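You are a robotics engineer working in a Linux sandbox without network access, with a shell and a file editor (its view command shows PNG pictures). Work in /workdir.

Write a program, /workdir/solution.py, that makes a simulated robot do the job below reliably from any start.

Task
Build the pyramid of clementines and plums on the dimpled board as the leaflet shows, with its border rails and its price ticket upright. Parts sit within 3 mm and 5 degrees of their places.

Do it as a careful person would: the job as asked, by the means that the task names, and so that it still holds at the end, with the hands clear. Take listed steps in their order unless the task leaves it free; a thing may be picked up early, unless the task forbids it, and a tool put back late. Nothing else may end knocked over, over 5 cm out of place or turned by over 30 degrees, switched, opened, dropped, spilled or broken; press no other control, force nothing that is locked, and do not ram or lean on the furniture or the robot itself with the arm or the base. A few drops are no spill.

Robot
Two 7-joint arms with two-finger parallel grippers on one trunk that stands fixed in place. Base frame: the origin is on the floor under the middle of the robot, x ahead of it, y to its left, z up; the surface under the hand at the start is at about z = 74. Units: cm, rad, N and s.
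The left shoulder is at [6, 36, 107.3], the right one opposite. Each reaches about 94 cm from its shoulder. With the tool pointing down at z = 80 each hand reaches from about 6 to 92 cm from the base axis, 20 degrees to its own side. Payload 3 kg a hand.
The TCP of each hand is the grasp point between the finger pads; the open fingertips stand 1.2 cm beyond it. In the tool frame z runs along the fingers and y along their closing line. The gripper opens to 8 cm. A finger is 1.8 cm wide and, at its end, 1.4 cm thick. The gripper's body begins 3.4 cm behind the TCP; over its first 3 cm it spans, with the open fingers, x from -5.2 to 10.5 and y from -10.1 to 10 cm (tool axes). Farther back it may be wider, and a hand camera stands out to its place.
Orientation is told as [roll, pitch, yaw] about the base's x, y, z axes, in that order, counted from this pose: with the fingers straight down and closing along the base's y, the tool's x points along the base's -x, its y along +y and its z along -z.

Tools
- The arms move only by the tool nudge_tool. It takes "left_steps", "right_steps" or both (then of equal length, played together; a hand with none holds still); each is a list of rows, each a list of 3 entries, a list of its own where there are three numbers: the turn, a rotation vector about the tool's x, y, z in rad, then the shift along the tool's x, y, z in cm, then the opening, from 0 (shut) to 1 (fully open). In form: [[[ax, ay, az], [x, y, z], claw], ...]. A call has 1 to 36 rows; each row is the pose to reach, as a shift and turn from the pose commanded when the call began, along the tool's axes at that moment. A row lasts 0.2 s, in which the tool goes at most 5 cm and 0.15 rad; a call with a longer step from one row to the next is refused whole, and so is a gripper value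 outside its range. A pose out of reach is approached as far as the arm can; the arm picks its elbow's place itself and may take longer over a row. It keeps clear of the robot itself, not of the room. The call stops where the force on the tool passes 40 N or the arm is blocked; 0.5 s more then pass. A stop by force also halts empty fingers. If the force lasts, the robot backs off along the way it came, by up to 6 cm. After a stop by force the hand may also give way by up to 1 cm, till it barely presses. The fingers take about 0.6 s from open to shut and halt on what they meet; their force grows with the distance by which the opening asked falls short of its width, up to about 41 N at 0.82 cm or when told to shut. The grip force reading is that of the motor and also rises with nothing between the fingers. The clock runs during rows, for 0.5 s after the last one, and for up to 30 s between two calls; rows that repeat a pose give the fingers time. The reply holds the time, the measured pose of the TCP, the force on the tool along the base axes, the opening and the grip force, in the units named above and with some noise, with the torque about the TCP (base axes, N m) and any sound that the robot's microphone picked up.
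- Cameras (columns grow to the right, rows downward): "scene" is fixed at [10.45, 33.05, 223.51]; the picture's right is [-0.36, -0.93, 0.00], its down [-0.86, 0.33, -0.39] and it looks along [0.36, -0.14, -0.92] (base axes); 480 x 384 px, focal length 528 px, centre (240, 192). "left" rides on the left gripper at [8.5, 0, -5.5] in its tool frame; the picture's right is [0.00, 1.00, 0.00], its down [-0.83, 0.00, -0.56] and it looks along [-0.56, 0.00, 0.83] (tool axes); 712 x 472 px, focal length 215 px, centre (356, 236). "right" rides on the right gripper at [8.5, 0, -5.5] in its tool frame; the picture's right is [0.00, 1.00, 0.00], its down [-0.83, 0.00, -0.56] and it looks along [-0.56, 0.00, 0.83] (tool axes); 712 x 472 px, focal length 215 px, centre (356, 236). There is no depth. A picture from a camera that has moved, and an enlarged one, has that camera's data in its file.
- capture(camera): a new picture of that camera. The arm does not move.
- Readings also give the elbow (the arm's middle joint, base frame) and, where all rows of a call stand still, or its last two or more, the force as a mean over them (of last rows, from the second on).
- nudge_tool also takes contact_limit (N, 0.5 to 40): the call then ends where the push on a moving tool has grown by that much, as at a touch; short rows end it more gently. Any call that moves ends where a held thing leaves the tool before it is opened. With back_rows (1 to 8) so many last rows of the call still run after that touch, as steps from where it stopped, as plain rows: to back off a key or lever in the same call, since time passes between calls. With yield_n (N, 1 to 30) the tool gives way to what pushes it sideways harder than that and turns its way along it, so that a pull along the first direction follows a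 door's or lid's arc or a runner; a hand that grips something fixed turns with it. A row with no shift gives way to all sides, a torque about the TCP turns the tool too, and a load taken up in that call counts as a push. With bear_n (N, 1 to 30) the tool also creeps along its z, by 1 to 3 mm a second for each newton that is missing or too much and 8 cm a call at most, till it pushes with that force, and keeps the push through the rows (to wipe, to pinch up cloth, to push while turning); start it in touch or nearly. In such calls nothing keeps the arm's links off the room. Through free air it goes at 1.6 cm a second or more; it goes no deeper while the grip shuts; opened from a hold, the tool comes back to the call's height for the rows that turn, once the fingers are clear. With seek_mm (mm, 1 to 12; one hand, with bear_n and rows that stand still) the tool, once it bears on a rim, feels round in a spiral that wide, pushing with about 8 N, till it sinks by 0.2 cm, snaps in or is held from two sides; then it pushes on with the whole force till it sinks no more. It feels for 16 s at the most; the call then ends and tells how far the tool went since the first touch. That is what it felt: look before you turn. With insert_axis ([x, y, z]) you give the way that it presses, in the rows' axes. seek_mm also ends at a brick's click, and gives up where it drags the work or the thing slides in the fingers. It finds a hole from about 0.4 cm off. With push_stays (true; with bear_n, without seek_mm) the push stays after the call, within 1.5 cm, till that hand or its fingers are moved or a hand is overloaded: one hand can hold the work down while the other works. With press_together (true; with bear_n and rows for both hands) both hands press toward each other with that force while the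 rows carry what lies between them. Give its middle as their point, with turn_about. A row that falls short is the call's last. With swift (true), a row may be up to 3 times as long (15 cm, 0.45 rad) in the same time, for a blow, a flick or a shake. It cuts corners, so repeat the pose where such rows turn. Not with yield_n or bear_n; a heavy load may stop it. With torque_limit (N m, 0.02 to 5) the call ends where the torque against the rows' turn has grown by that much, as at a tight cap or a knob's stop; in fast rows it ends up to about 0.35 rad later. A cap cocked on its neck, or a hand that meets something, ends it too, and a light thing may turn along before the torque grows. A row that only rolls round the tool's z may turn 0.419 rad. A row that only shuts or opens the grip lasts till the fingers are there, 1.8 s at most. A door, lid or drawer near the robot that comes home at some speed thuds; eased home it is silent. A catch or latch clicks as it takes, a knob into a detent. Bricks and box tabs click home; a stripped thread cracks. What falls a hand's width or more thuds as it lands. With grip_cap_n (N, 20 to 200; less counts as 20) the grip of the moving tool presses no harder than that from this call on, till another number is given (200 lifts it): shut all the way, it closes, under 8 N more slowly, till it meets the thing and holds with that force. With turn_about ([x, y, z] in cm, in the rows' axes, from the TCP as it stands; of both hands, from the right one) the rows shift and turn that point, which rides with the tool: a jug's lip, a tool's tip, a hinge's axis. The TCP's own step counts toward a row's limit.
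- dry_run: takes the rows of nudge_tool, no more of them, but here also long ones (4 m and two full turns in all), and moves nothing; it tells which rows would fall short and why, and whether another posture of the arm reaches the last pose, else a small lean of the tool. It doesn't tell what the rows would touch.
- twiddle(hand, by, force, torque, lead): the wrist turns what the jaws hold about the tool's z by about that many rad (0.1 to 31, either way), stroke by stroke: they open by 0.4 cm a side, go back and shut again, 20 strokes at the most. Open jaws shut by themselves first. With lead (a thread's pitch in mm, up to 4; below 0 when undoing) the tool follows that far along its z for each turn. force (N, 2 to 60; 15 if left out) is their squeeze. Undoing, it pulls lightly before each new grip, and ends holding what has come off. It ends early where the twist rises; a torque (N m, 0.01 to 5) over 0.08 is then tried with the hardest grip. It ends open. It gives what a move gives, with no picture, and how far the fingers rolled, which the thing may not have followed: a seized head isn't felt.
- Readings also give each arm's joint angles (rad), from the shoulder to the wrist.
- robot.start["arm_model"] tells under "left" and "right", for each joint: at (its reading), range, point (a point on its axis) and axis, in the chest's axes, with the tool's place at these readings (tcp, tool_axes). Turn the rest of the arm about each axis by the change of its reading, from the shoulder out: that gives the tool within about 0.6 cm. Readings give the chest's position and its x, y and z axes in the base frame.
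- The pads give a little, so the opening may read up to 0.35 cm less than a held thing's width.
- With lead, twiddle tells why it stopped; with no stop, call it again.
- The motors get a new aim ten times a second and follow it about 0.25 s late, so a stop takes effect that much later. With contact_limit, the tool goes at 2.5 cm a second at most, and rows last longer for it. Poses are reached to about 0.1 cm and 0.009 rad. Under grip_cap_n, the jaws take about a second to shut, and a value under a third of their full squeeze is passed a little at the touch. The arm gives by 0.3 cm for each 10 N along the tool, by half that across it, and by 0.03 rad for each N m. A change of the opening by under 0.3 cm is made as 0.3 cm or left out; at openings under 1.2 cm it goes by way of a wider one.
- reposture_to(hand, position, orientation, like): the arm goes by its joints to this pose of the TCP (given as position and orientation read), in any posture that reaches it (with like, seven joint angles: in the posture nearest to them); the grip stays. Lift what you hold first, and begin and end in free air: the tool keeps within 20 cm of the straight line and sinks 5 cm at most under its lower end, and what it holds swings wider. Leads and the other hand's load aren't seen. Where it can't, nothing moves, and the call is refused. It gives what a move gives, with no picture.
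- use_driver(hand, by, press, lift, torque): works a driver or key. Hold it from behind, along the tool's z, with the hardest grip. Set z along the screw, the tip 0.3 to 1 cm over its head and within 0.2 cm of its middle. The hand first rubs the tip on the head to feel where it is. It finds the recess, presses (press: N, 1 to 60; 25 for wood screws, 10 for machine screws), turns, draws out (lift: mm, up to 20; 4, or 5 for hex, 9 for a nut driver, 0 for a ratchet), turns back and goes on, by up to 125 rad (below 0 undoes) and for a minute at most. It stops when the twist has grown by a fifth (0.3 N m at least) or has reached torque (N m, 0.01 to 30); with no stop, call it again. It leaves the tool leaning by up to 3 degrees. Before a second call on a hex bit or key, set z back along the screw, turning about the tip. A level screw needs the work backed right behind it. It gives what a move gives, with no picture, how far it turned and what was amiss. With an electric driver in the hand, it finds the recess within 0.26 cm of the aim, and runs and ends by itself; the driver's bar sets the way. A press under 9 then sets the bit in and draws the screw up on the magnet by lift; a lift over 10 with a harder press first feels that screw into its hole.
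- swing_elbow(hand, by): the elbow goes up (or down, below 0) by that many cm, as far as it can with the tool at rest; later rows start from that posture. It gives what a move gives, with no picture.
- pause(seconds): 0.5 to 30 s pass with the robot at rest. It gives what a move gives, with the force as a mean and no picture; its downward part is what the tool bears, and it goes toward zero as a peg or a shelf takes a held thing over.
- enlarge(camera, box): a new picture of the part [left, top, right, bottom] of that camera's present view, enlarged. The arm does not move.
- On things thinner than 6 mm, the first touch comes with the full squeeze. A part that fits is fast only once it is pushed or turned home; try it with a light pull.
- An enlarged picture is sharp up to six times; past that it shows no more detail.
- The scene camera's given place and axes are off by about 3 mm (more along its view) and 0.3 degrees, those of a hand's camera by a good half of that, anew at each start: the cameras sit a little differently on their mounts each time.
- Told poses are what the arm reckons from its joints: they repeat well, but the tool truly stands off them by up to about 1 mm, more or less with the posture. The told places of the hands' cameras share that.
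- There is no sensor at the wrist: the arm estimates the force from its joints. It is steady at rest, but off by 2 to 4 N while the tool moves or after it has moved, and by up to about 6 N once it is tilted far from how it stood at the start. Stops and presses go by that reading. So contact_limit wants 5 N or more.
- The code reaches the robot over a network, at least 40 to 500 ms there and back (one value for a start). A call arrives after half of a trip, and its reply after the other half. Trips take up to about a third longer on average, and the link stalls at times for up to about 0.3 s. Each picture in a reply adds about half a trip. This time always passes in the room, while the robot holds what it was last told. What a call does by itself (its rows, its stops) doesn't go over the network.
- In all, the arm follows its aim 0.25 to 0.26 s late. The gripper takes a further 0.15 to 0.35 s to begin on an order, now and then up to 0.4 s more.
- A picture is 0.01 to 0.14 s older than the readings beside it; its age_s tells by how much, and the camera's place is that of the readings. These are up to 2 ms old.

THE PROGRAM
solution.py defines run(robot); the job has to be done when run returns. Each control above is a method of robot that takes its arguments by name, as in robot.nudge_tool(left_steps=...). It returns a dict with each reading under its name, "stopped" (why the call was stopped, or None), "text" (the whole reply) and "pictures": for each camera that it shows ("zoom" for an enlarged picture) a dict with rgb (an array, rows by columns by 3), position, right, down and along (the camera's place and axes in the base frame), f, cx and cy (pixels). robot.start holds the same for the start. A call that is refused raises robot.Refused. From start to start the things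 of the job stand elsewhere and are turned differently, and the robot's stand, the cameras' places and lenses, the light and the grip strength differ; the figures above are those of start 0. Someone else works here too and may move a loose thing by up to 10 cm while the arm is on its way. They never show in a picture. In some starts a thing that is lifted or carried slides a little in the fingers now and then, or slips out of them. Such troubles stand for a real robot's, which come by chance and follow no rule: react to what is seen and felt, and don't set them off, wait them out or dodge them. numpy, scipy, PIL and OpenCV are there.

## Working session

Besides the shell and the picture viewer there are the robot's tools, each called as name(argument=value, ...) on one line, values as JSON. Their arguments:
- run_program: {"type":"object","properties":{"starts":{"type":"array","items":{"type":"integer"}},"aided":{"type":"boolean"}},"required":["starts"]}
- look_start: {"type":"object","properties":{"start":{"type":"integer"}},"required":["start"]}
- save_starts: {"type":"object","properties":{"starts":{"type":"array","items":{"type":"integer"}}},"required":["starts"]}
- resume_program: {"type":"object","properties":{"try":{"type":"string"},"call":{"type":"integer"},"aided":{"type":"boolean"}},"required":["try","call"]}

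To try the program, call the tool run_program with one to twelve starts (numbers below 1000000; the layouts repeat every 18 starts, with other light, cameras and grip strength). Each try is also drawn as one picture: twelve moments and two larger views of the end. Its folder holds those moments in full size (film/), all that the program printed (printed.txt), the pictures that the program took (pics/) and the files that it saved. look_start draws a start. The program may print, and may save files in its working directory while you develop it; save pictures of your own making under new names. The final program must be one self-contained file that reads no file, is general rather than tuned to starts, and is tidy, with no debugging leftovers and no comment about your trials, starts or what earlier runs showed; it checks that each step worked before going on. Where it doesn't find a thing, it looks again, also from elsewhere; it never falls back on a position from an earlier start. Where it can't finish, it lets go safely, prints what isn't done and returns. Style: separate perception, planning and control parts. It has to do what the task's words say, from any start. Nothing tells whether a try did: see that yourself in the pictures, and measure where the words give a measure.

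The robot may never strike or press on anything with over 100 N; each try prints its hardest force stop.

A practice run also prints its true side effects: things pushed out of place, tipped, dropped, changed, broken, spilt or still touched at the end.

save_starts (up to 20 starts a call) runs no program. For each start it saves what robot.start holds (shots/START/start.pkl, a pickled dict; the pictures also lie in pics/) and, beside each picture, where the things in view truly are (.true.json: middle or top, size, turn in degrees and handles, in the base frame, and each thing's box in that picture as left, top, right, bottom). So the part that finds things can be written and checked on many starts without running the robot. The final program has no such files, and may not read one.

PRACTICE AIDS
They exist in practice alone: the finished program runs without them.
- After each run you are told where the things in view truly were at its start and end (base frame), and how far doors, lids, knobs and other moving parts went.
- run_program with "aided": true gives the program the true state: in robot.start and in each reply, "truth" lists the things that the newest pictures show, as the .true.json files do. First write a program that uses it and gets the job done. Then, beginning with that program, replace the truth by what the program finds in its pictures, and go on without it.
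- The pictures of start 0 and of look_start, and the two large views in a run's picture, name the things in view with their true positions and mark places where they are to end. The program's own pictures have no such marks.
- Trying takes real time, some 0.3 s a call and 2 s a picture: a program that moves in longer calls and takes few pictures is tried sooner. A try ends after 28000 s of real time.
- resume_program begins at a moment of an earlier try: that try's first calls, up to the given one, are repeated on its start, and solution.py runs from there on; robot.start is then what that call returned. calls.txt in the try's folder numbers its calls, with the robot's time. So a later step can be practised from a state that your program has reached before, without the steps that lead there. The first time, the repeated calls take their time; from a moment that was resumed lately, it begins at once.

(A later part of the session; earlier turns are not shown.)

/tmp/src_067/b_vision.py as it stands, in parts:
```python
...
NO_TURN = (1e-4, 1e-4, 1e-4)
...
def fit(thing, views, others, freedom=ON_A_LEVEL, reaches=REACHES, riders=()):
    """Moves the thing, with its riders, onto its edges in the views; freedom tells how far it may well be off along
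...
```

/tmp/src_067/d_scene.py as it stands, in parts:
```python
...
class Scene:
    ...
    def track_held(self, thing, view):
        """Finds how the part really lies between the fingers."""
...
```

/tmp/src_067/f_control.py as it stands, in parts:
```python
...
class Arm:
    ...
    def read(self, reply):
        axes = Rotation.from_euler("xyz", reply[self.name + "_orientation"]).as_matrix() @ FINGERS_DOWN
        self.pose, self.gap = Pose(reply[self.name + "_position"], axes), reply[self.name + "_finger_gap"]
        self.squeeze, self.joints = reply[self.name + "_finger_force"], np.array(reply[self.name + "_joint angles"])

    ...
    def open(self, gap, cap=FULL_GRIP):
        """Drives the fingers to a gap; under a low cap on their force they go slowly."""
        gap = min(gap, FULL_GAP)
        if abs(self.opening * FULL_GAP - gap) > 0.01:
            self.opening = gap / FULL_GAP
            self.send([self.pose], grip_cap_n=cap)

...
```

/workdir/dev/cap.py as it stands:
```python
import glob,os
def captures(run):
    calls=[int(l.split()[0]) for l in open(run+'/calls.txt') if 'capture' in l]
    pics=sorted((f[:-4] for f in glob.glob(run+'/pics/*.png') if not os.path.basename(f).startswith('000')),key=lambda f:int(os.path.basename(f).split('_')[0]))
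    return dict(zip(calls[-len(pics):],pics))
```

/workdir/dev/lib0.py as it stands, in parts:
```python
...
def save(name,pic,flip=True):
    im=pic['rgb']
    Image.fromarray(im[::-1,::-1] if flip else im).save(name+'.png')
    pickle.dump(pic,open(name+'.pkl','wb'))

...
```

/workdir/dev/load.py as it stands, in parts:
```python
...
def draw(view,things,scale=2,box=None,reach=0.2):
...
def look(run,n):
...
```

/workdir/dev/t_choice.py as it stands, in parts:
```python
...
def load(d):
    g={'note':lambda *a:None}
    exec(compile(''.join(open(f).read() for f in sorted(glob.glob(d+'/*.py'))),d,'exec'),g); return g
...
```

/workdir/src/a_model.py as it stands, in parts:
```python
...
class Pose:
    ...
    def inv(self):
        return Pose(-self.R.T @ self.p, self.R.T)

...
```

```bash
cd /workdir && cat src/d_scene.py; grep -n "def plan_put" -A48 src/e_plan.py
```

```text
# ======================================================================================================
# Perception: keeping track of the things
# ======================================================================================================

PARTS = {kind: sum(place.kind == kind for place in PLACES) for kind in WIDTH}
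SLIDES = sorted(((x, 0, z, 0, pitch, 0) for x in (0, 1.1, -1.1, 2.2, -2.2) for z in (0, -0.7)
                 for pitch in (0, 0.12, -0.12, 0.26, -0.26)), key=lambda slide: norm(np.array(slide) * [1, 1, 1, 9, 9, 9]))[1:]


class Scene:
    def __init__(self):
        self.table = self.leaflet = self.board = self.last_seen = None
        self.things, self.false_tickets = [], 0

    def loose(self, kind=None):
        return [thing for thing in self.things if thing.kind in ([kind] if kind else PARTS)
                and not thing.place and not thing.hold]

    def placed(self):
        return [thing for thing in self.things if thing.place]

    def beside_board(self):
        return [thing for thing in self.things if thing is not self.board and not thing.place]

    def empty(self, places):
        return [place for place in places if not any(thing.place is place for thing in self.things)]

    def missing(self, kind=None):
        kinds = [kind] if kind else PARTS
        return sum(PARTS[k] for k in kinds) - sum(thing.kind in kinds for thing in self.things)

    def on_board(self, thing):
        return self.board.solids[0].distance(thing.pose.p * [1, 1, 0] + Z * TABLE_Z) < 0.5

    def holders_of(self, thing):
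        """The holder, if this is the ticket and stands in it."""
        return [holder for holder in self.things if (thing.kind, thing.roll, holder.kind) == ("ticket", 0, "holder")
                and norm(holder.pose.p - thing.pose.p) < 1.5]

    def space(self, *but):
        return Space(self.table, [thing for thing in self.things if thing not in but and not thing.hold])

    def forget(self, thing):
        note("lost", thing.kind, thing.pose.p)
        self.things.remove(thing)
        self.last_seen = thing.pose.p

    def felt_nothing(self, thing):
        """An empty holder can look much like one with the ticket in it, so more is asked of the next sighting."""
        if self.holders_of(thing):
            self.false_tickets += 1
            self.forget(thing)

    def seat(self, thing, place):
        thing.pose, thing.hold, thing.place = self.board.pose @ place.pose, None, place

    def move_board(self, pose):
        self.board.pose = pose
        for thing in self.placed():
            self.seat(thing, thing.place)

    def find_setting(self, views):
        """The table and the leaflet."""
        self.table = find_table(views)
        if self.table:
            for view in views[-2:]:
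                set_balance(view, self.table)
            self.leaflet = find_leaflet(views, self.table)
        self.things = [self.leaflet] if self.leaflet else []
        return bool(self.leaflet)

    def refine_setting(self, views):
        fit(self.table, views, self.things, reaches=(1.0, 0.5, 0.3))
        self.leaflet.pose = Pose(self.leaflet.pose.p, self.table.pose.R)
        fit(self.leaflet, views, self.things, ON_A_LEVEL[:3] + NO_TURN, (1.0, 0.6, 0.3))

    def locate_board(self, views):
        """The support and the pose of the best fit of the board.  One that was seen before has not turned round."""
        headings = [self.board.pose.yaw] if self.board else degrees(0, 270, 90)
        return find_board(views, self.table, self.beside_board(), [thing.place for thing in self.placed()], headings)

    def find_board(self, view):
        support, pose = self.locate_board([view])
        note("  find board", support, pose.p, np.degrees(pose.yaw))
        if support < (0.55 if self.placed() else 0.8):
            return False
        if not self.board:
            self.board = Thing("board", pose)
            self.things.append(self.board)
        self.move_board(pose)
        return True

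    def discover(self, views):
        """Searches the views for the parts that are not accounted for.  One that lies in its place counts as placed."""
        fallen = self.last_seen is not None
        known = len(self.things)
        for kind in FRUITS:
            if self.missing(kind):
                self.things += find_fruits(kind, self.missing(kind), views, self.table, self.things, fallen)
        for kind in RAILS:
            if self.missing(kind):
                self.things += find_rails(kind, self.missing(kind), views, self.table, self.things, fallen)
        note("found", [(t.kind, t.pose.p.round(1).tolist(), t.roll) for t in self.things[known:]][:3])
        if self.missing("ticket"):
            others = [thing for thing in self.things if thing.kind != "holder"]
            found = find_ticket(views, self.table, others, min(0.4 + 0.2 * self.false_tickets, 0.9))
            self.things = others + found if found else self.things
        for place in self.empty(PLACES):
            for thing in self.loose(place.kind):
                if place.miss(self.board, thing.pose)[0] < 1.2 and not thing.roll and self.sits(place, views, thing):
                    self.seat(thing, place)
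            if place.kind not in FRUITS and self.missing(place.kind) and self.empty([place]) and self.sits(place, views):
                self.things.append(Thing(place.kind, self.board.pose))
                self.seat(self.things[-1], place)
        if self.missing("ticket") and fallen:
            self.things += filter(None, [find_flat_ticket(views, self.table, self.things)])

    def track_board(self, view):
        """Brings the board's pose up to date.  Fails unless it is about where it was, and fits no better a dimple farther on."""
        fit_from = functools.partial(fit_board, places=[thing.place for thing in self.placed()], views=[view],
                                     others=self.beside_board(), freedom=(1, 1, 0.03, 1e-4, 1e-4, 0.1))
        support, pose = fit_from(self.board.pose)
        change = self.board.pose.inv() @ pose
        if support < 0.85 or norm(change.p) > 0.3: note("  board", support, change.p, np.degrees(change.yaw))
        rivals = (fit_from(pose @ Pose((x, y, 0)))[0] for x, y in DIMPLES if (x == 0) != (y == 0))
        if support < 0.55 or norm(pose.p - self.board.pose.p) > 1.0 or support < 0.85 and max(rivals) > support:
            return False
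        self.move_board(pose)
        return True

    def track_held(self, thing, view):
        """Finds how the part really lies between the fingers."""
        thing.pose = view.tool @ thing.hold
        if thing.kind in FRUITS:
            support = refit(thing, [view], self.things, (0.3, 0.1, 0.3) + NO_TURN, [], (0.9, 0.5, 0.3, 0.15))
        elif thing.flat:
            support = refit(thing, [view], self.things, (0.4, 0.05, 0.05, 0.02, 0.05, 0.01),
                            [(x, 0, 0, 0, 0, 0) for x in both(0.5)], SHORT_OF_TEXT)
        elif thing.kind == "ticket":
            support = fit_edge_on(thing, view, max(TABLE_Z + SLOT_TOP - thing.pose.p[2], 0))
            fit(thing, [view], self.things, (1e-3, 0.1, 1e-3, 0.005, 1e-4, 0.005), (0.2, 0.12, 0.08))
        else:
            reaches = (0.8, 0.5, 0.3, 0.15, 0.1)
            support = fit(thing, [view], self.things, (0.05, 0.1, 0.08, 0.003, 0.01, 0.01), reaches[2:])[0]
            if support < 0.8:
                thing.pose = view.tool @ thing.hold
                support = refit(thing, [view], self.things, (0.5, 0.1, 0.3, 0.003, 0.08, 0.01), SLIDES, reaches)
        change = (view.tool @ thing.hold).inv() @ thing.pose
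        if thing.kind not in FRUITS or support < 0.6 or norm(change.p) > 0.3: note("  held", support, change.p, np.degrees(rotation_vector(change.R)))
        if support > 0.45:
            thing.hold = view.tool.inv() @ thing.pose
        thing.pose = view.tool @ thing.hold
        return support > 0.45

    def track_loose(self, view, wanted=None, enough=0.7):
        """Brings the loose parts near the camera up to date, and looks for those that are no longer where they were.
        The wanted one has to show enough of its edges."""
        count = len(self.things)
        for thing in self.loose():
            if thing is wanted or norm(thing.pose.p - view.pose.p) < 28 and in_sight(thing, view, self.things) > 0.7:
                before, fruit = thing.pose, thing.kind in FRUITS
                riders = self.holders_of(thing)
                if thing.flat:
                    support = fit_flat_ticket(thing, [view], self.things)
                else:
                    support = refit(thing, [view], self.things, freedom_of(thing), SIDEWAYS if thing is wanted else [],
                                    (0.9,) + REACHES, riders)
                coloured = not fruit or colour_share(thing, [view], self.things) > 0.6
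                if thing is wanted and (support < 0.85 or norm(thing.pose.p - before.p) > 0.5 or not fruit) or support < 0.3 or not coloured: note("  loose", thing.kind, support, coloured, thing.pose.p - before.p)
                if support < (enough if thing is wanted else 0.2 if fruit else 0.4) - 0.2 * len(riders) or not coloured:
                    self.forget(thing)
                elif support < 0.7 and thing is not wanted:
                    carry(thing, riders, before)
        if len(self.things) < count:
            self.discover([view])

    def seen_at(self, place, views, but):
        """The right part as the views show it at a place, with the support of its edges and its share of colour.
        The ticket may lean; its edges alone cannot be told from those of the slot's block."""
        others, options = [other for other in self.things if other is not but], []
        freedom = IN_A_SLOT if place.kind == "ticket" else ON_PEGS if place.kind in RAILS else IN_A_POCKET
        for lean in (0, *both(TICKET_LEAN)) if place.kind == "ticket" else (0,):
            thing = Thing(place.kind, self.board.pose @ place.pose @ Pose(axes=turn(X * lean)))
            options.append((thing, fit(thing, views, others, freedom)[0], colour_share(thing, views, others)))
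        return max(options, key=lambda option: (option[1] - 0.8 * option[0].pose.tilt) * np.sqrt(option[2]))

    def evidence(self, place, views, but):
        """How well the views show the edges, and the colour, of the right part sitting at a place."""
        thing, support, share = self.seen_at(place, views, but)
        distance, angle = place.miss(self.board, thing.pose)
        if place.kind not in FRUITS or support < 0.6 or share < 0.7 or distance > 0.25: note("  sits", place.kind, support, share, distance, np.degrees(angle))
        return support * (distance < 0.6 and angle < np.radians(5)), share

    def sits(self, place, views, but=None):
        edges, colour = self.evidence(place, views, but)
        return edges > 0.5 and place.kind not in FRUITS or edges > 0.3 and colour > 0.55 and place.kind not in RAILS

    def inspect(self, views):
        """Forgets the placed parts whose places lie open to a view and do not show them."""
        for thing in self.placed():
            clear = [view for view in views if in_sight(thing, view, self.things) > 0.6]
            if clear and sum(self.evidence(thing.place, clear, thing)) < 0.8:
                self.forget(thing)
362:def plan_put(space, side, thing, hold, target, bias):
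363-    """How to put down a part that is held so.  Where the fingers have no room, a fruit is let go a little higher."""
364-    gap, hover = max(thing.width + 0.7, 2.2), 2.8 if thing.kind == "ticket" else APPROACH
365-    if thing.kind in FRUITS:
366-        stances = round_stances(target.p, attitudes(target.yaw, (16,), 8), hold.p)
367-        drops = np.repeat((0.1, 0.4, 0.7, 1.0, 1.4, 1.9, 2.4), len(stances))
368-        stances = moved(np.tile(stances, (7, 1)), np.outer(drops, Z))
369-        costs = drops + 1.5 * norm(stances[:, 4:])
370-    else:
371-        stances, costs = plank_stances(side, target.shifted(Z * SKIM * thing.flat), hold), 0
372-    best, cost = best_stance(space, side, stances, costs + bias(stances), gap, HOPELESS)
373-    return None if best is None else Move(stances[best], [moved(stances[best], Z * hover)], gap, hold, cost)
374-
375-
376-def plan_hand_over(side, plank):
377-    """The hands meet at a right angle, with their cameras turned away from each other.  Returns the stance of the
378-    hand that gives the plank, the move of the one that takes it, and the roll that the plank has for that one."""
379-    options, height = [], plank.width
380-    hold = plank_hold(HANDS_APART[plank.kind] + plank.hold.p[0], height - 0.35, 0)
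381-    for yaw in (0, np.pi):
382-        give = round_stances(MEETING_POINT, [(-side * yaw, 0, -side * np.pi / 4)], plank.hold.out(Z * plank.height / 2))[0]
383-        take = round_stances(MEETING_POINT, [(side * (np.pi - yaw), 0, side * np.pi / 4)], hold.out(Z * height / 2))[0]
384-        _, y, z = ((stance_pose(take) @ hold).inv() @ stance_pose(give) @ plank.hold @ rolled(plank.kind, plank.roll)).R[:, 2]
385-        move = Move(take, [drawn_back(take, 20), drawn_back(take, APPROACH)], RAIL_TOP + 2.5, hold, -z)
386-        options.append((give, move, round(np.arctan2(-y, z) / (np.pi / 2)) % 4))
387-    return min(options, key=lambda option: round(option[1].cost))
388-
389-
390-def plan_pull(table, leaflet, board, places, limit):
391-    """The shift of the board away from the leaflet that gives the hand room at those of the places that need it."""
392-    space, away = Space(table, [leaflet]), -leaflet.pose.R[:, 0]
393-    pulls = np.arange(0, max(limit, 0) + 0.01, 0.1)
394-    costs = 0.1 * pulls + 0.5 * (pulls > 0)
395-    for place in (place for place in places if place.kind not in FRUITS):
396-        options = [space.crowding(side, moved(stance, np.outer(pulls, away)), WIDTH[place.kind] + 0.8)
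397-                   for side in (1, -1) for stance in plank_stances(side, board.pose @ place.pose, plank_holds(place.kind)[0][0])]
398-        costs += np.min(options, axis=0)
399-    return away * pulls[np.argmin(costs)]
400-
401-
402-def roomier_pose(space, side, ticket, holder):
403-    """The pose, a short pull and a slight turn away, in which the ticket would be easiest to take."""
404-    def free(pose):
405-        return all(Thing("holder", pose @ ticket.pose.inv() @ holder.pose).gap_to(other) > min(holder.gap_to(other), 1.0) - 0.2
406-                   for other in space.things)
407-
408-    def cost(pose):
409-        holds = plank_holds("ticket")
410-        stances = np.concatenate([plank_stances(side, pose, hold) for hold, _ in holds])
```

```bash
cd /workdir && cat dev/show.py dev/load.py; for r in runs/06[78]_*; do python3 - "$r" <<'E'
import sys,re
L=open(sys.argv[1]+'/log.txt').read().split('\n'); kind=None; put=None
for l in L:
    if ' seize ' in l: kind=l.split('seize')[1].split('[')[0].strip()
    if ' put ' in l: put=l.split('put')[1].split(']')[0]
    if kind in('plum','clementine') and (' held' in l or 'lowered' in l): print(sys.argv[1][-3:],kind[:4],put,l[:60])
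E
done
```

```text
import sys; sys.path.insert(0,'/workdir/dev')
from cap import captures
from PIL import Image, ImageDraw
run=sys.argv[1]; C=captures('/workdir/runs/'+run)
ims=[]
for n in sys.argv[2:]:
    k=min(C,key=lambda c:abs(c-int(n))); im=Image.open(C[k]+'.png').convert('RGB').rotate(180); ImageDraw.Draw(im).text((5,5),str(k),fill=(255,255,0)); ims.append(im)
cols=min(len(ims),2); W=Image.new('RGB',(712*cols,472*((len(ims)+1)//2)))
for i,im in enumerate(ims): W.paste(im,(712*(i%2),472*(i//2)))
W.save('/tmp/a.png')
import pickle,glob,numpy as np
np.set_printoptions(precision=2,suppress=True,linewidth=200)
src=''.join(open(f).read() for f in sorted(glob.glob('/workdir/src/*.py')))
def note(*a): print(*a)
exec(compile(src,'solution','exec'),globals())
from PIL import Image
_View=View
def View(d,cam,gap): return _View(d,cam,told_pose(d)@CAMERA_MOUNT.inv(),gap)
def survey(i):
    D=pickle.load(open(glob.glob(f'/workdir/runs/*_start{i}/survey.pkl')[0],'rb'))
    cams={'L':Camera(),'R':Camera()}
    V={k:View(D[k],cams[k[0]],8.0) for k in D}
    for k in V: V[k].rgb=D[k]['rgb']
    T={(t['name'],tuple(t['centre'])):t for k in D for t in D[k]['truth']}
    import json
    for c in ['scene','left','right']:
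        for t in json.load(open(f'/workdir/shots/{i}/pics/000_{c}.true.json'))['things']: T[(t['name'],tuple(t['centre']))]=t
    return V,cams,list(T.values())
def draw(view,things,scale=2,box=None,reach=0.2):
    im=cv2.resize(view.rgb,None,fx=scale,fy=scale,interpolation=cv2.INTER_CUBIC)
    for t in things:
        s=Sighting(t,view,things,reach)
        if not s.count: continue
        px=view.project(s.points);m=s.misses(Pose(),view.pose)
        for p,w,e in zip(px,s.weights,m):
            c=(0,255,0) if w>.5 and abs(e)<.9 else (255,0,0)
            q=np.round((p+.5)*scale-.5).astype(int); im[q[1]:q[1]+1+(scale>1),q[0]:q[0]+1+(scale>1)]=c
    return im[::-1,::-1]
import json
def pic(path,cam,gap=8.0):
    d=json.load(open(path+'.json')); d['rgb']=np.array(Image.open(path+'.png').convert('RGB'))
    v=View(d,cam,gap); v.rgb=d['rgb']; return v
def state(path):
    d=pickle.load(open(path,'rb')); s=Scene(); s.table=Thing("table",Pose(*d["table"]))
    for k,p,R,pl in d["things"]:
        t=Thing(k,Pose(p,R)); t.place=None if pl is None else PLACES[pl]; s.things.append(t)
    for t,r in zip(s.things,d.get("rolls",[])): t.roll=r
    s.last_seen=d.get("last")
    s.leaflet=[t for t in s.things if t.kind=="leaflet"][0]; s.board=[t for t in s.things if t.kind=="board"][0]
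    cams={}
    for n,(o,b) in zip(('left','right'),d['cams']):
        cams[n]=Camera(); cams[n].offset,cams[n].balance=o,b
    return s,cams
def look(run,n):
    import sys; sys.path.insert(0,'/workdir/dev')
    from cap import captures
    run='/workdir/runs/'+run; f=open(run+'/looks.pkl','rb')
    while True:
        d=pickle.load(f)
        if d['n']>=n: break
    pickle.dump(d,open('/tmp/_s.pkl','wb')); s,cams=state('/tmp/_s.pkl')
    for t,h in zip(s.things,d['holds']): t.hold=h and Pose(*h)
    return s,pic(captures(run)[d['n']],cams[d['arm']],d['gap'])
def looks(run):
    f=open('/workdir/runs/'+run+'/looks.pkl','rb')
    while True:
        try: yield pickle.load(f)
        except EOFError: return
353 clem  [0.   5.6  4.31 [174 370]   held 0.77 [-0.16 -0.04  0.31] [-0. -0. -0.]
353 plum  [ 2.8  -2.8   7.27 [275 593]   held 0.85 [-0.18  0.12  0.22] [-0.  0. -0.]
355 clem  [0.   5.6  4.31 [148 300]   held 0.85 [-0.14 -0.02  0.29] [-0. -0. -0.]
357 clem  [ 0.   -5.6   4.31 [164 343]   held 0.59 [0.06 0.11 0.23] [ 0. -0.  0.]
358 clem  [-5.6  -5.6   4.31 [201 444]   held 0.59 [ 0.04 -0.06  0.03] [ 0. -0.  0.]
360 clem  [ 0.   -5.6   4.31 [134 324]   held 0.85 [ 0.08 -0.02  0.58] [ 0. -0.  0.]
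360 clem  [0.   5.6  4.31 [180 411]   held 0.83 [-0.15 -0.13  0.23] [-0. -0. -0.]
360 clem  [ 5.6  -5.6   4.31 [198 446]   held 0.79 [-0.25 -0.05  0.21] [0. 0. 0.]
360 clem  [ 0.    0.   10.22 [359 825]   held 0.9 [-0.37 -0.    0.2 ] [ 0. -0.  0.]
362 clem  [-5.6  -5.6   4.31 [212 434]   held 0.59 [-0.04  0.11  0.07] [-0.  0. -0.]
366 clem  [0.   5.6  4.31 [160 404]   held 0.89 [-0.3   0.03  0.26] [-0. -0. -0.]
368 plum  [ 2.8  -2.8   7.27 [289 618]   held 0.65 [ 0.25 -0.15 -0.26] [ 0. -0.  0.]
370 clem  [ 0.   -5.6   4.31 [140 350]   held 0.93 [-0.22  0.05  0.25] [0. 0. 0.]
370 clem  [0.   5.6  4.31 [187 444]   held 0.9 [-0.41  0.03  0.41] [-0. -0. -0.]
370 clem  [ 5.6  -5.6   4.31 [218 509]   held 0.48 [0.16 0.07 0.4 ] [-0.  0. -0.]
370 clem  [ 0.    0.   10.22 [341 813]   held 0.49 [ 0.29  0.04 -0.15] [0. 0. 0.]
370 clem  [ 0.    0.   10.22 [343 819]   lowered [0.04 0.03 0.18]
379 clem  [-5.6  -5.6   4.31 [191 416]   held 0.91 [0.   0.07 0.36] [-0. -0. -0.]
381 clem  [ 0.   -5.6   4.31 [170 332]   held 0.79 [-0.2  -0.05  0.24] [-0. -0. -0.]
382 clem  [0.   5.6  4.31 [201 442]   held 0.69 [-0.21  0.02  0.26] [-0. -0. -0.]
397 clem  [-5.6   0.    4.31 [126 313]   held 0.97 [-0.18 -0.06  0.27] [-0.  0. -0.]
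397 clem  [-5.6   5.6   4.31 [188 436]   held 0.58 [-0.06 -0.03  0.09] [-0. -0. -0.]
397 clem  [ 5.6  -5.6   4.31 [253 585]   held 0.89 [-0.25  0.06  0.26] [0. 0. 0.]
```

```bash
cd /workdir && cat src/b_vision.py
```

```text
# ======================================================================================================
# Perception: pictures, colours and edges
# ======================================================================================================

DARK_INSIDE = np.ones(3) / np.sqrt(3)
BRIGHT_INSIDE = -DARK_INSIDE
ANY_STEP = np.zeros(3)
GREEN_INSIDE = np.array([1.0, -1.0, 0.0]) * 2.0
RED_INSIDE = -GREEN_INSIDE
ORANGE_INSIDE = np.array([-1.0, 0.3, 0.7])


def told_pose(picture):
    return Pose(picture["position"], np.array([picture["right"], picture["down"], picture["along"]], float).T)


class Camera:
    """How far a hand camera sits off its told place, and the colour in which it sees the table top."""

    def __init__(self):
        self.offset = np.zeros(6)
        self.balance = np.ones(3, np.float32)


class View:
    """One picture of a hand camera."""

    def __init__(self, picture, camera, tool, gap):
        self.told, self.camera, self.f = told_pose(picture), camera, picture["f"]
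        self.centre = np.array([picture["cx"], picture["cy"]]) - 0.5
        self.tool, self.hand = tool, [part.placed(tool) for part in finger_solids(gap) + [HAND_OUTLINE]]
        self.image = cv2.GaussianBlur(np.asarray(picture["rgb"], np.float32), (0, 0), 0.7)
        self.image /= np.percentile(self.image[:410, :, 1], 75)
        self.size = np.array(self.image.shape[1::-1])
        self.slopes = [cv2.Sobel(self.image, -1, 1 - k, k, ksize=3, scale=1 / 8) for k in (0, 1)]

    @property
    def pose(self):
        return self.told.changed(self.camera.offset)

    def project(self, points, pose=None):
        local = (pose or self.pose).into(points)
        return self.centre + self.f * local[..., :2] / np.maximum(local[..., 2:], 1e-3)

    def sees(self, points, solids=(), own=()):
        """Which points lie in the picture, hidden neither by the hand nor by solids nor by their own thing."""
        eye, pixels = self.pose.p, self.project(points)
        seen = ((pixels > 3) & (pixels < self.size - 4)).all(-1)
        for parts, grow in ((self.hand, 0.25), (solids, 0.12), (own, -0.04)):
            for part in parts:
                seen[seen] = ~part.hides(eye, points[seen], grow)
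        return seen

    def sample(self, image, pixels):
        pixels = pixels.astype(np.float32)
        return cv2.remap(image, pixels[..., 0], pixels[..., 1], cv2.INTER_LINEAR, borderMode=cv2.BORDER_REPLICATE)

    def shade(self, name, pixels):
        """How much the pixels have the named colour, from 0 to 1; or their log brightness."""
        logs = np.log(self.sample(self.image, pixels) / self.camera.balance + 0.04)
        light = logs[..., 1]
        red, blue = logs[..., 0] - light, logs[..., 2] - light
        if name == "light":
            return light
        if name == "clementine":
            return ramp(red, 0.22, 0.36) * ramp(red - blue, 0.55, 0.8)
        if name == "plum":
            return ramp(red, 0.08, 0.18) * ramp(blue, 0.12, 0.25)
        if name == "green rail":
            return ramp(red, -0.15, -0.3) * ramp(blue, 0.25, 0.12)
        if name == "brown":
            return ramp(red, 0.07, 0.14) * ramp(blue, 0.1, 0.02) * ramp(red - blue, 0.75, 0.55)
        if name == "table":
            return ramp(np.hypot(red, blue), 0.08, 0.04) * ramp(light, -1.2, -0.8)
        if name == "tray":
            return ramp(blue, 0.3, 0.42) * ramp(red, -0.25, -0.15)
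        if name == "ticket":
            return ramp(light, -0.7, -1.1) * ramp(red, 0.1, 0.03) * ramp(blue, 0.4, 0.28)
        return ramp(np.hypot(red + 0.03, blue - 0.1), 0.2, 0.12) * ramp(light, -0.1, 0.25)

    def trace(self, points, tangents, outwards, cues, reach):
        """Looks across each model edge, up to reach cm, for the edge in the picture.
        Returns the edges' normals, the pixels found and how strong the edges are there."""
        pixels = self.project(points)
        along = unit(self.project(points + 0.05 * tangents) - pixels)
        normals = along[:, ::-1] * [1, -1]
        normals *= np.where(((self.project(points + 0.05 * outwards) - pixels) * normals).sum(-1) < 0, -1, 1)[:, None]
        span = np.maximum(reach * self.f / self.pose.into(points)[:, 2], 2.0)
        steps = np.linspace(-1, 1, 41)
        line = pixels[:, None] + normals[:, None] * (span[:, None] * steps)[..., None]
        slope = sum(self.sample(self.slopes[k], line + side * along[:, None]) * normals[:, k, None, None]
                    for k in (0, 1) for side in (-1, 0, 1)) / (3 * self.camera.balance)
        grey = slope.mean(-1, keepdims=True)
        answer = np.where(cues.any(-1)[:, None], (slope * cues[:, None]).sum(-1), norm(grey + 2.5 * (slope - grey)))
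        peaks = (answer[:, 1:-1] >= answer[:, :-2]) & (answer[:, 1:-1] > answer[:, 2:])
        best = 1 + np.argmax(peaks * answer[:, 1:-1] * np.exp(-steps[1:-1] ** 2), axis=1)
        rows = np.arange(len(points))
        strength = np.maximum(answer[rows, best], 0) * peaks[rows, best - 1]
        crest = np.maximum(answer - 0.7 * strength[:, None], 0)
        crest *= np.abs(steps - steps[best][:, None]) * span[:, None] < np.maximum(1.5, 0.06 * span[:, None])
        middle = (crest * steps).sum(1) / (crest.sum(1) + 1e-9)
        return normals, pixels + normals * (middle * span)[:, None], strength


class Edges:
    """Points on a thing's edges, in its own frame.  An edge with two faces counts only as an outline."""

    def __init__(self):
        self.rows = np.zeros((0, 6, 3))

    def add(self, points, tangents, outwards, cue, faces=(0 * X, 0 * X)):
        self.rows = np.concatenate([self.rows, np.stack(np.broadcast_arrays(points, tangents, outwards, cue, *faces), 1)])
        return self

    def line(self, a, b, outward, cue, step, faces=(0 * X, 0 * X)):
        a, b = np.array(a, float), np.array(b, float)
        count = max(2, int(norm(b - a) / step))
        shares = (np.arange(count) + 0.75) / (count + 0.5)
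        return self.add(a + shares[:, None] * (b - a), unit(b - a), outward, cue, faces)

    def rectangle(self, x, y, z, cue, step):
        for k, side in enumerate((-1, 1)):
            self.line((x[k], y[0], z), (x[k], y[1], z), side * X, cue, step)
            self.line((x[0], y[k], z), (x[1], y[k], z), side * Y, cue, step)
        return self

    def circle(self, centre, radius, cue, count):
        angles = np.arange(count) * 2 * np.pi / count
        spokes = np.stack([np.cos(angles), np.sin(angles), 0 * angles], 1)
        return self.add(centre + radius * spokes, np.cross(Z, spokes), spokes, cue)

    def prism(self, profile, half, cue, step):
        """The outline of a profile (x, z; anticlockwise) that is drawn out along y."""
        corners = [np.array([x, 0, z], float) for x, z in profile]
        for before, a, b in zip(np.roll(corners, 1, 0), corners, np.roll(corners, -1, 0)):
            face, last = unit(np.cross(Y, b - a)), unit(np.cross(Y, a - before))
            for side in (-Y, Y):
                self.line(a + side * half, b + side * half, face + side, cue, step, (face, side))
            if last @ (b - a) < 0:
                self.line(a - Y * half, a + Y * half, face + last, cue, min(step, 0.3), (face, last))
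        return self

    def placed(self, pose):
        self.rows[:, [0, 1, 2, 4, 5]] = self.rows[:, [0, 1, 2, 4, 5]] @ pose.R.T
        self.rows[:, 0] += pose.p
        return self

    def keep_upper_faces(self):
        self.rows = self.rows[(self.rows[:, 4:, 2] > 0.9).any(1)]
        self.rows[:, 2, 2] = self.rows[:, 4:] = 0

    def facing(self, eye):
        sides = [((eye - self.rows[:, 0]) * self.rows[:, k]).sum(-1) for k in (4, 5)]
        return self.rows[sides[0] * sides[1] <= 0]


def oblong(half, top):
    return [(-half, 0), (half, 0), (half, top), (-half, top)]


def model_edges():
    board = Edges().prism(oblong(BOARD_X[1], BOARD_TOP), np.ptp(BOARD_Y) / 2, RED_INSIDE, 1.0)
    board.rows[:, 0, 1] += np.mean(BOARD_Y)
    for x, y in DIMPLES:
        board.circle(np.array([x, y, BOARD_TOP]), DIMPLE_R, DARK_INSIDE, 24)
    for half, cue in ((SLOT_BLOCK_HALF, BRIGHT_INSIDE), (SLOT_HALF, DARK_INSIDE)):
        board.rectangle(both(half[0]), SLOT_Y + np.array(both(half[1])), SLOT_TOP, cue, 0.5)
    leaflet = Edges().line(*LEAFLET_FACE.out([-Y * LEAFLET_HALF, Y * LEAFLET_HALF]), -Z, BRIGHT_INSIDE, 0.7)
    for side in (-Y, Y):
        leaflet.line(*LEAFLET_FACE.out([side * LEAFLET_HALF, side * LEAFLET_HALF + Z * LEAFLET_SLANT]), side,
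                     BRIGHT_INSIDE, 0.7)
    table = Edges().prism(oblong(TABLE_HALF[0], TABLE_THICK), TABLE_HALF[1], BRIGHT_INSIDE, 1.5)
    table.rows = table.rows[table.rows[:, 0, 0] < TABLE_HALF[0]]
    table.rows[:, 0, 2] -= TABLE_THICK
    return {"board": board, "leaflet": leaflet, "table": table,
            "holder": Edges().prism(oblong(HOLDER_HALF[0], HOLDER_TOP), HOLDER_HALF[1], RED_INSIDE, 0.4)}


def rail_edges(kind, roll):
    """A white rail has the shape of a green one upside down.  Only its upper faces stand out from the table."""
    tab, white = RAIL_TOP / 2, kind == "white rail"
    profile = [(-RAIL_HALF, 0), (RAIL_HALF, 0), (RAIL_HALF, tab), (RAIL_BODY, tab), (RAIL_BODY, RAIL_TOP),
               (-RAIL_BODY, RAIL_TOP), (-RAIL_BODY, tab), (-RAIL_HALF, tab)]
    roll = (roll + 2 * white) % 4
    edges = Edges().prism(profile, RAIL_SIDE, BRIGHT_INSIDE if white else GREEN_INSIDE, 0.4).placed(rolled(kind, roll))
    if white:
        edges.keep_upper_faces()
    for x in both(PEG_AT) if roll % 2 == 0 else ():
        edges.circle(np.array([x, 0, RAIL_TOP if roll else tab]), HOLE_R, DARK_INSIDE, 20)
    return edges


def ticket_edges(roll):
    """A flat ticket may border on hollows that are darker than itself."""
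    edges = Edges().prism(oblong(TICKET_HALF[0], TICKET_TOP), TICKET_HALF[1], ANY_STEP if roll % 2 else DARK_INSIDE, 0.25)
    return edges.placed(rolled("ticket", roll))


EDGES = {(kind, 0): edges for kind, edges in model_edges().items()}
EDGES.update({(kind, roll): rail_edges(kind, roll) for kind in RAILS for roll in range(4)})
EDGES.update({("ticket", roll): ticket_edges(roll) for roll in range(4)})


def edges_from(thing, eye):
    """The rows (point, tangent, outward, cue) of the thing's edges as they face an eye."""
    eye = thing.pose.into(eye)
    if thing.kind not in FRUITS:
        return EDGES[thing.kind, thing.roll].facing(eye)
    share = min(FRUIT_R / norm(eye), 0.95)
    axes = np.linalg.svd(eye[None])[2][[1, 2, 0]]
    axes[1:] = np.cross(unit(eye), axes[0]), unit(eye)
    cue = ORANGE_INSIDE if thing.kind == "clementine" else ANY_STEP
    rows = Edges().circle(Z * FRUIT_R * share, FRUIT_R * np.sqrt(1 - share ** 2), cue, 48).rows
    rows[:, :3] = rows[:, :3] @ axes
    return rows


class Sighting:
    """The edges of one thing as they were traced in one view."""

    def __init__(self, thing, view, others, reach):
        rows = edges_from(thing, view.pose.p)
        own = [] if thing.kind in FRUITS else thing.solids
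        rows = rows[view.sees(thing.pose.out(rows[:, 0]), solids_of(others, thing), own)]
        self.view, self.points, self.count = view, thing.pose.out(rows[:, 0]), len(rows)
        self.crosswise = np.abs(rows[:, 1, 0]) < 0.7
        if self.count:
            self.normals, self.pixels, strength = view.trace(
                self.points, rows[:, 1] @ thing.pose.R.T, rows[:, 2] @ thing.pose.R.T, rows[:, 3], reach)
            self.weights = ramp(strength, 0.01, 0.03)
            self.scale = view.f / view.pose.into(self.points)[:, 2]

    def misses(self, motion, camera_pose):
        """How many pixels each model edge lies off the traced one once the thing has made a motion."""
        return ((self.view.project(motion.out(self.points), camera_pose) - self.pixels) * self.normals).sum(-1)


ON_A_LEVEL = (3.0, 3.0, 1e-3, 1e-4, 1e-4, 0.3)
NEAR_A_LEVEL = (3.0, 3.0, 0.3, 0.006, 0.006, 0.3)
PROPPED_UP = (3.0, 3.0, 1.0, 1e-4, 0.15, 0.3)
LYING = (3.0, 3.0, 0.5, 0.1, 0.1, 0.3)
ON_PEGS = (0.3, 0.3, 0.3, 0.01, 0.03, 0.03)
IN_A_SLOT = (0.03, 0.1, 0.03, 0.05, 0.003, 0.01)
NO_TURN = (1e-4, 1e-4, 1e-4)
IN_A_POCKET = (0.5, 0.5, 0.3) + NO_TURN
REACHES, SHORT_OF_TEXT = (0.7, 0.45, 0.25, 0.15), (0.35, 0.35, 0.25, 0.15)


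def freedom_of(thing):
    """How far a loose thing may well be off."""
    if thing.kind in FRUITS:
        return (1, 1, 0.3) + NO_TURN
    return PROPPED_UP if thing.kind in RAILS and abs(thing.pose.p[2] - TABLE_Z) > 0.05 else ON_A_LEVEL


def carry(thing, riders, pose):
    motion = pose @ thing.pose.inv()
    for member in (thing, *riders):
        member.pose = motion @ member.pose


def fit(thing, views, others, freedom=ON_A_LEVEL, reaches=REACHES, riders=()):
    """Moves the thing, with its riders, onto its edges in the views; freedom tells how far it may well be off along
    and about its own axes.  Returns the share of the edge points in sight that were found, and their number."""
    start, freedom, twist = thing.pose, np.array(freedom), np.zeros(6)
    for reach in reaches:
        sightings = [s for s in (Sighting(m, view, others, reach) for m in (thing, *riders) for view in views) if s.count]
        if sum(s.count for s in sightings) < 8:
            return 0.0, 0
        weights = np.concatenate([s.weights for s in sightings])
        scales = np.concatenate([s.scale for s in sightings])
        eyes, back = [s.view.pose for s in sightings], thing.pose.inv()

        def misses(t):
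            motion = start.changed(t) @ back
            return np.concatenate([s.misses(motion, eye) for s, eye in zip(sightings, eyes)])

        for _ in range(4):
            miss = misses(twist)
            slopes = np.stack([(misses(twist + d) - miss) * 1e4 for d in np.eye(6) * 1e-4], 1)
            trust = weights * np.minimum(scales / 6, 1) ** 2 / (1 + (miss / np.maximum(0.5, 0.25 * reach * scales)) ** 2) ** 2
            twist = twist - np.linalg.solve(slopes.T * trust @ slopes + np.diag(freedom ** -2),
                                            slopes.T * trust @ miss + twist / freedom ** 2)
        carry(thing, riders, start.changed(twist))
    found = weights * (np.abs(misses(twist)) < np.maximum(1.0 if len(views) == 1 else 1.4, 0.07 * scales))
    share, ends = np.average(found, weights=scales ** 2), np.concatenate([s.crosswise for s in sightings])
    if thing.kind in RAILS and ends.sum() > 4:  # only its ends tell where a rail lies along its length
        share *= min(0.4 + found[ends].mean(), 1)
    return float(share), len(found)


def refit(thing, views, others, freedom, nudges, reaches=REACHES, riders=()):
    """Like fit, but starts again from nudged poses as long as the edges are not found well.  Keeps the best fit."""
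    best, start, pose = 0.0, thing.pose, thing.pose
    for nudge in [np.zeros(6), *nudges]:
        carry(thing, riders, start.changed(np.array(nudge, float)))
        support, count = fit(thing, views, others, freedom, reaches, riders)
        if count > 12 and support > best + 0.05:
            best, pose = support, thing.pose
        if best > 0.75:
            break
    carry(thing, riders, pose)
    return best


def fit_edge_on(ticket, view, sunk):
    """A ticket between the fingers is seen edge-on.  How it has slid and swung in its plane shows only in the steps of
    brightness at its three corners in sight; no other step may lie between those, except at the pads.  Points of the
    plane are complex numbers.  sunk is how deep it stands in a slot.  Returns the share of the corners that were found."""
    grip, eye = (complex(*ticket.pose.into(point)[::2]) for point in (view.tool.p, view.pose.p))
    near = np.sign(eye.real) * TICKET_HALF[0]
    corners = np.array([complex(-near, TICKET_TOP), complex(near, TICKET_TOP), complex(near, sunk)])

    def slid(points, slip):
        return grip + complex(*slip[:2]) + (points - grip) * np.exp(1j * slip[2])

    def bearings(slip):
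        return np.angle((slid(corners, slip) - eye) / (grip - eye))

    sweep = np.linspace(-0.9, 0.9, 901)
    line = eye + (grip - eye) * np.exp(1j * sweep)
    points = np.outer(line.real, X) + np.outer(line.imag, Z) + np.outer((-0.06, 0, 0.06), Y)[:, None]
    light = view.sample(view.image, view.project(ticket.pose.out(points))).mean((0, 2)) + 0.04
    steps = np.abs(gaussian_filter1d(light, 2, order=1)) / gaussian_filter1d(light, 15)
    grain = np.median(steps[(sweep > bearings(np.zeros(3)).min()) & (sweep < bearings(np.zeros(3)).max())])
    peaks = [peak for peak in find_peaks(steps, 4 * grain)[0] if abs(sweep[peak]) > 0.13]
    angles, marks = np.append(sweep[peaks], 0), np.append(ramp(steps[peaks], 3 * grain, 8 * grain), 0)
    options = []
    for choice in itertools.product(*([-1, *np.flatnonzero(np.abs(angles[:-1] - at) < 0.2)] for at in bearings(np.zeros(3)))):
        seen, weights = angles[list(choice)], marks[list(choice)]
        result = least_squares(lambda s: np.append((bearings(s) - seen) * weights / 0.003, s / (0.2, 0.3, 0.06)), np.zeros(3))
        at = bearings(result.x)
        strays = marks @ ((angles > at.min()) & (angles < at.max()) & (np.abs(angles - at[:, None]).min(0) > 0.012))
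        merit = weights.sum() - 0.7 * strays - 0.4 * np.log1p(3 * result.cost) - result.cost / 40
        options.append((merit, weights.mean(), result.x))
    _, support, slip = max(options, key=lambda option: option[0])
    foot = slid(0, slip)
    ticket.pose = ticket.pose.changed(np.array([foot.real, 0, foot.imag, 0, -slip[2], 0]))
    return float(support)


def calibrate(camera, board, views, others):
    """Finds how the camera sits on its mount from views of the board with the hand turned differently.
    The unknowns are the camera's offset, the board's x, y and yaw, and the arm's own error in each view."""
    doubt = np.array([0.1, 0.1, 0.25, 0.005, 0.005, 0.004, 3.0, 3.0, 0.3] + [0.06, 0.06, 0.06] * len(views))
    start, state = board.pose, np.concatenate([camera.offset, np.zeros(len(doubt) - 6)])
    own = [start] * len(views)
    for reach in (0.6, 0.3, 0.15):
        sightings = [Sighting(Thing("board", pose), view, [o for o in others if o is not board], reach)
                     for pose, view in zip(own, views)]

        def poses(s):
            return [(start @ Pose.level(s[6], s[7], 0, s[8])).shifted(error) for error in s[9:].reshape(-1, 3)]

        def misses(s):
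            parts = [g.misses(new @ old.inv(), g.view.told.changed(s[:6])) * g.weights
                     for g, new, old in zip(sightings, poses(s), own) if g.count]
            return np.concatenate(parts + [1.2 * s / doubt])

        state = least_squares(misses, state, x_scale=doubt, loss="soft_l1", f_scale=0.4).x
        camera.offset, own = state[:6], poses(state)
    board.pose = start @ Pose.level(state[6], state[7], 0, state[8])
```

```bash
cd /workdir && cat > /tmp/t1.py <<'E'
exec(open('/workdir/dev/load.py').read())
def note(*a): pass
ims=[]
for run,n in (('068_start370',341),('068_start370',218),('068_start368',289),('067_start360',359)):
    s,v=look(run,n)
    t=[t for t in s.things if t.hold][0]
    h0=t.hold
    t.pose=v.tool@t.hold
    a=draw(v,[t],scale=1)
    s.track_held(t,v)
    print(run,n,h0.p,t.hold.p)
    b=draw(v,[t],scale=1)
    ims.append(np.hstack([a[100:472,156:556],b[100:472,156:556]]))
Image.fromarray(np.vstack([np.hstack(ims[:2]),np.hstack(ims[2:])])).save('/tmp/a.png')
E
python3 /tmp/t1.py
```

```text
068_start370 341 [0.  0.  0.5] [ 0.3  -0.    0.35]
068_start370 218 [0.  0.  0.5] [0.2  0.04 0.93]
068_start368 289 [0.  0.  0.5] [-0.09  0.08  0.46]
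067_start360 359 [-0.3  0.   0.7] [-0.73  0.04  0.9 ]
```

View /tmp/a.png

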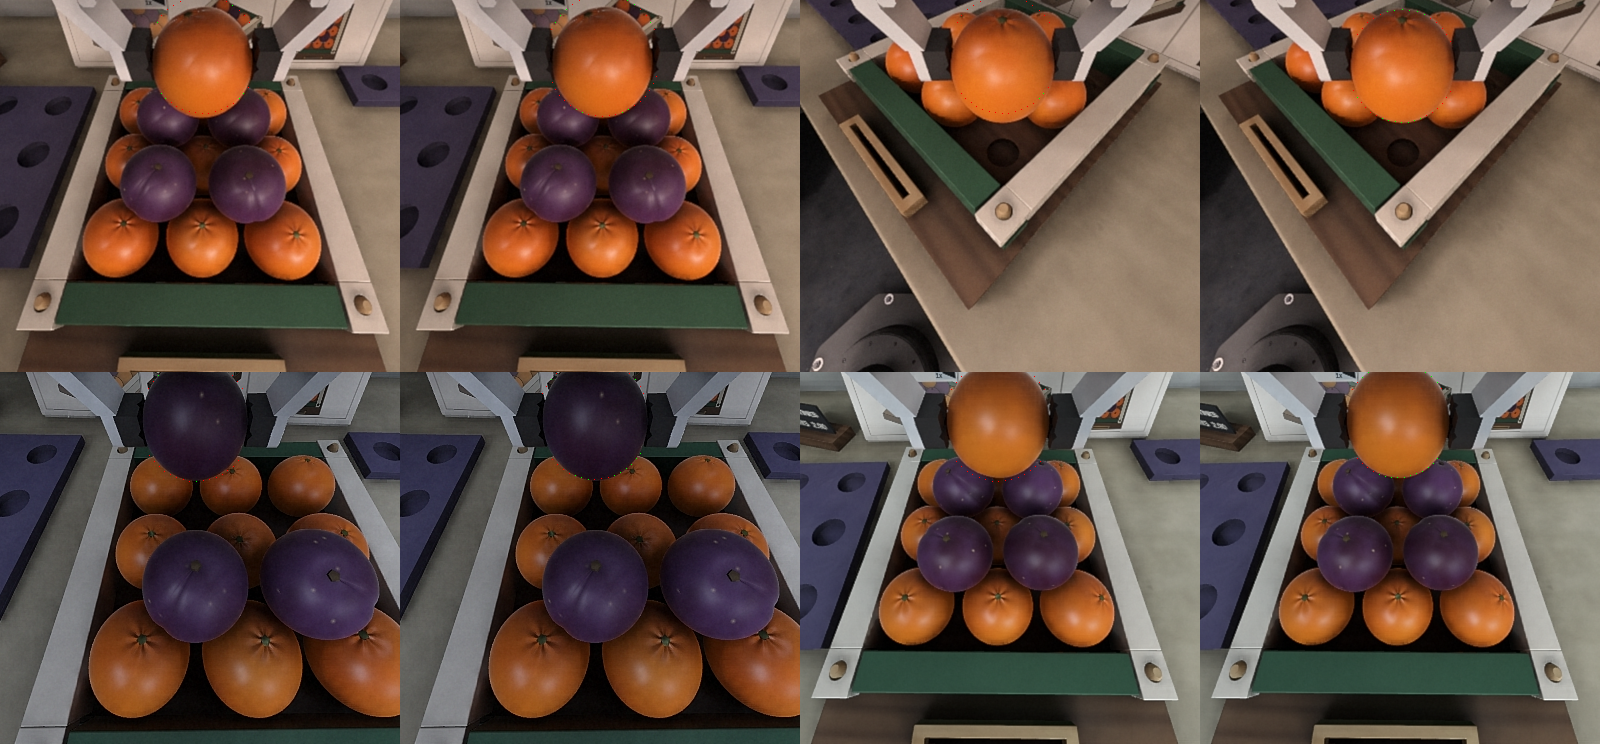

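```bash
cd /workdir && cat > /tmp/t1.py <<'E'
exec(open('/workdir/dev/load.py').read())
def note(*a): pass
ims=[]
for run,n in (('068_start370',341),('068_start370',218)):
    s,v=look(run,n)
    t=[t for t in s.things if t.hold][0]
    h0=t.hold
    t.pose=v.tool@t.hold
    a=draw(v,[t],scale=4)
    s.track_held(t,v)
    print(run,n,h0.p,t.hold.p)
    b=draw(v,[t],scale=4)
    ims.append(np.hstack([a[280:920,1124:1724],b[280:920,1124:1724]]))
    # grid search
    res=[]
    for x in np.arange(-0.9,0.91,0.3):
      for z in np.arange(0,1.6,0.3):
        t.pose=v.tool@Pose((x,0,z),h0.R)
        sup=fit(t,[v],s.things,(0.3,0.1,0.3)+NO_TURN,(0.3,0.15))
        res.append((round(sup[0],2),sup[1],(v.tool.inv()@t.pose).p.round(2).tolist()))
    print(sorted(res,reverse=True)[:8])
Image.fromarray(np.vstack(ims)).save('/tmp/a.png')
E
python3 /tmp/t1.py
```

```text
068_start370 341 [0.  0.  0.5] [ 0.3  -0.    0.35]
[(0.79, 32, [-0.38, -0.01, 1.23]), (0.79, 32, [-0.45, -0.03, 1.33]), (0.78, 31, [-0.35, 0.04, 1.16]), (0.76, 31, [-0.27, 0.04, 1.12]), (0.73, 33, [-0.22, 0.07, 1.1]), (0.73, 32, [-0.42, -0.04, 1.3]), (0.73, 31, [-0.29, 0.04, 1.13]), (0.72, 32, [-0.47, -0.03, 1.34])]
068_start370 218 [0.  0.  0.5] [0.2  0.04 0.93]
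[(0.52, 35, [-0.29, -0.05, 1.58]), (0.52, 33, [-0.41, 0.05, 1.42]), (0.51, 32, [-0.2, 0.02, 1.45]), (0.5, 32, [-0.04, 0.03, 1.25]), (0.49, 34, [0.2, 0.03, 0.93]), (0.46, 33, [-0.23, 0.07, 1.13]), (0.42, 32, [-0.06, -0.0, 1.05]), (0.41, 33, [-0.32, 0.04, 1.18])]
```

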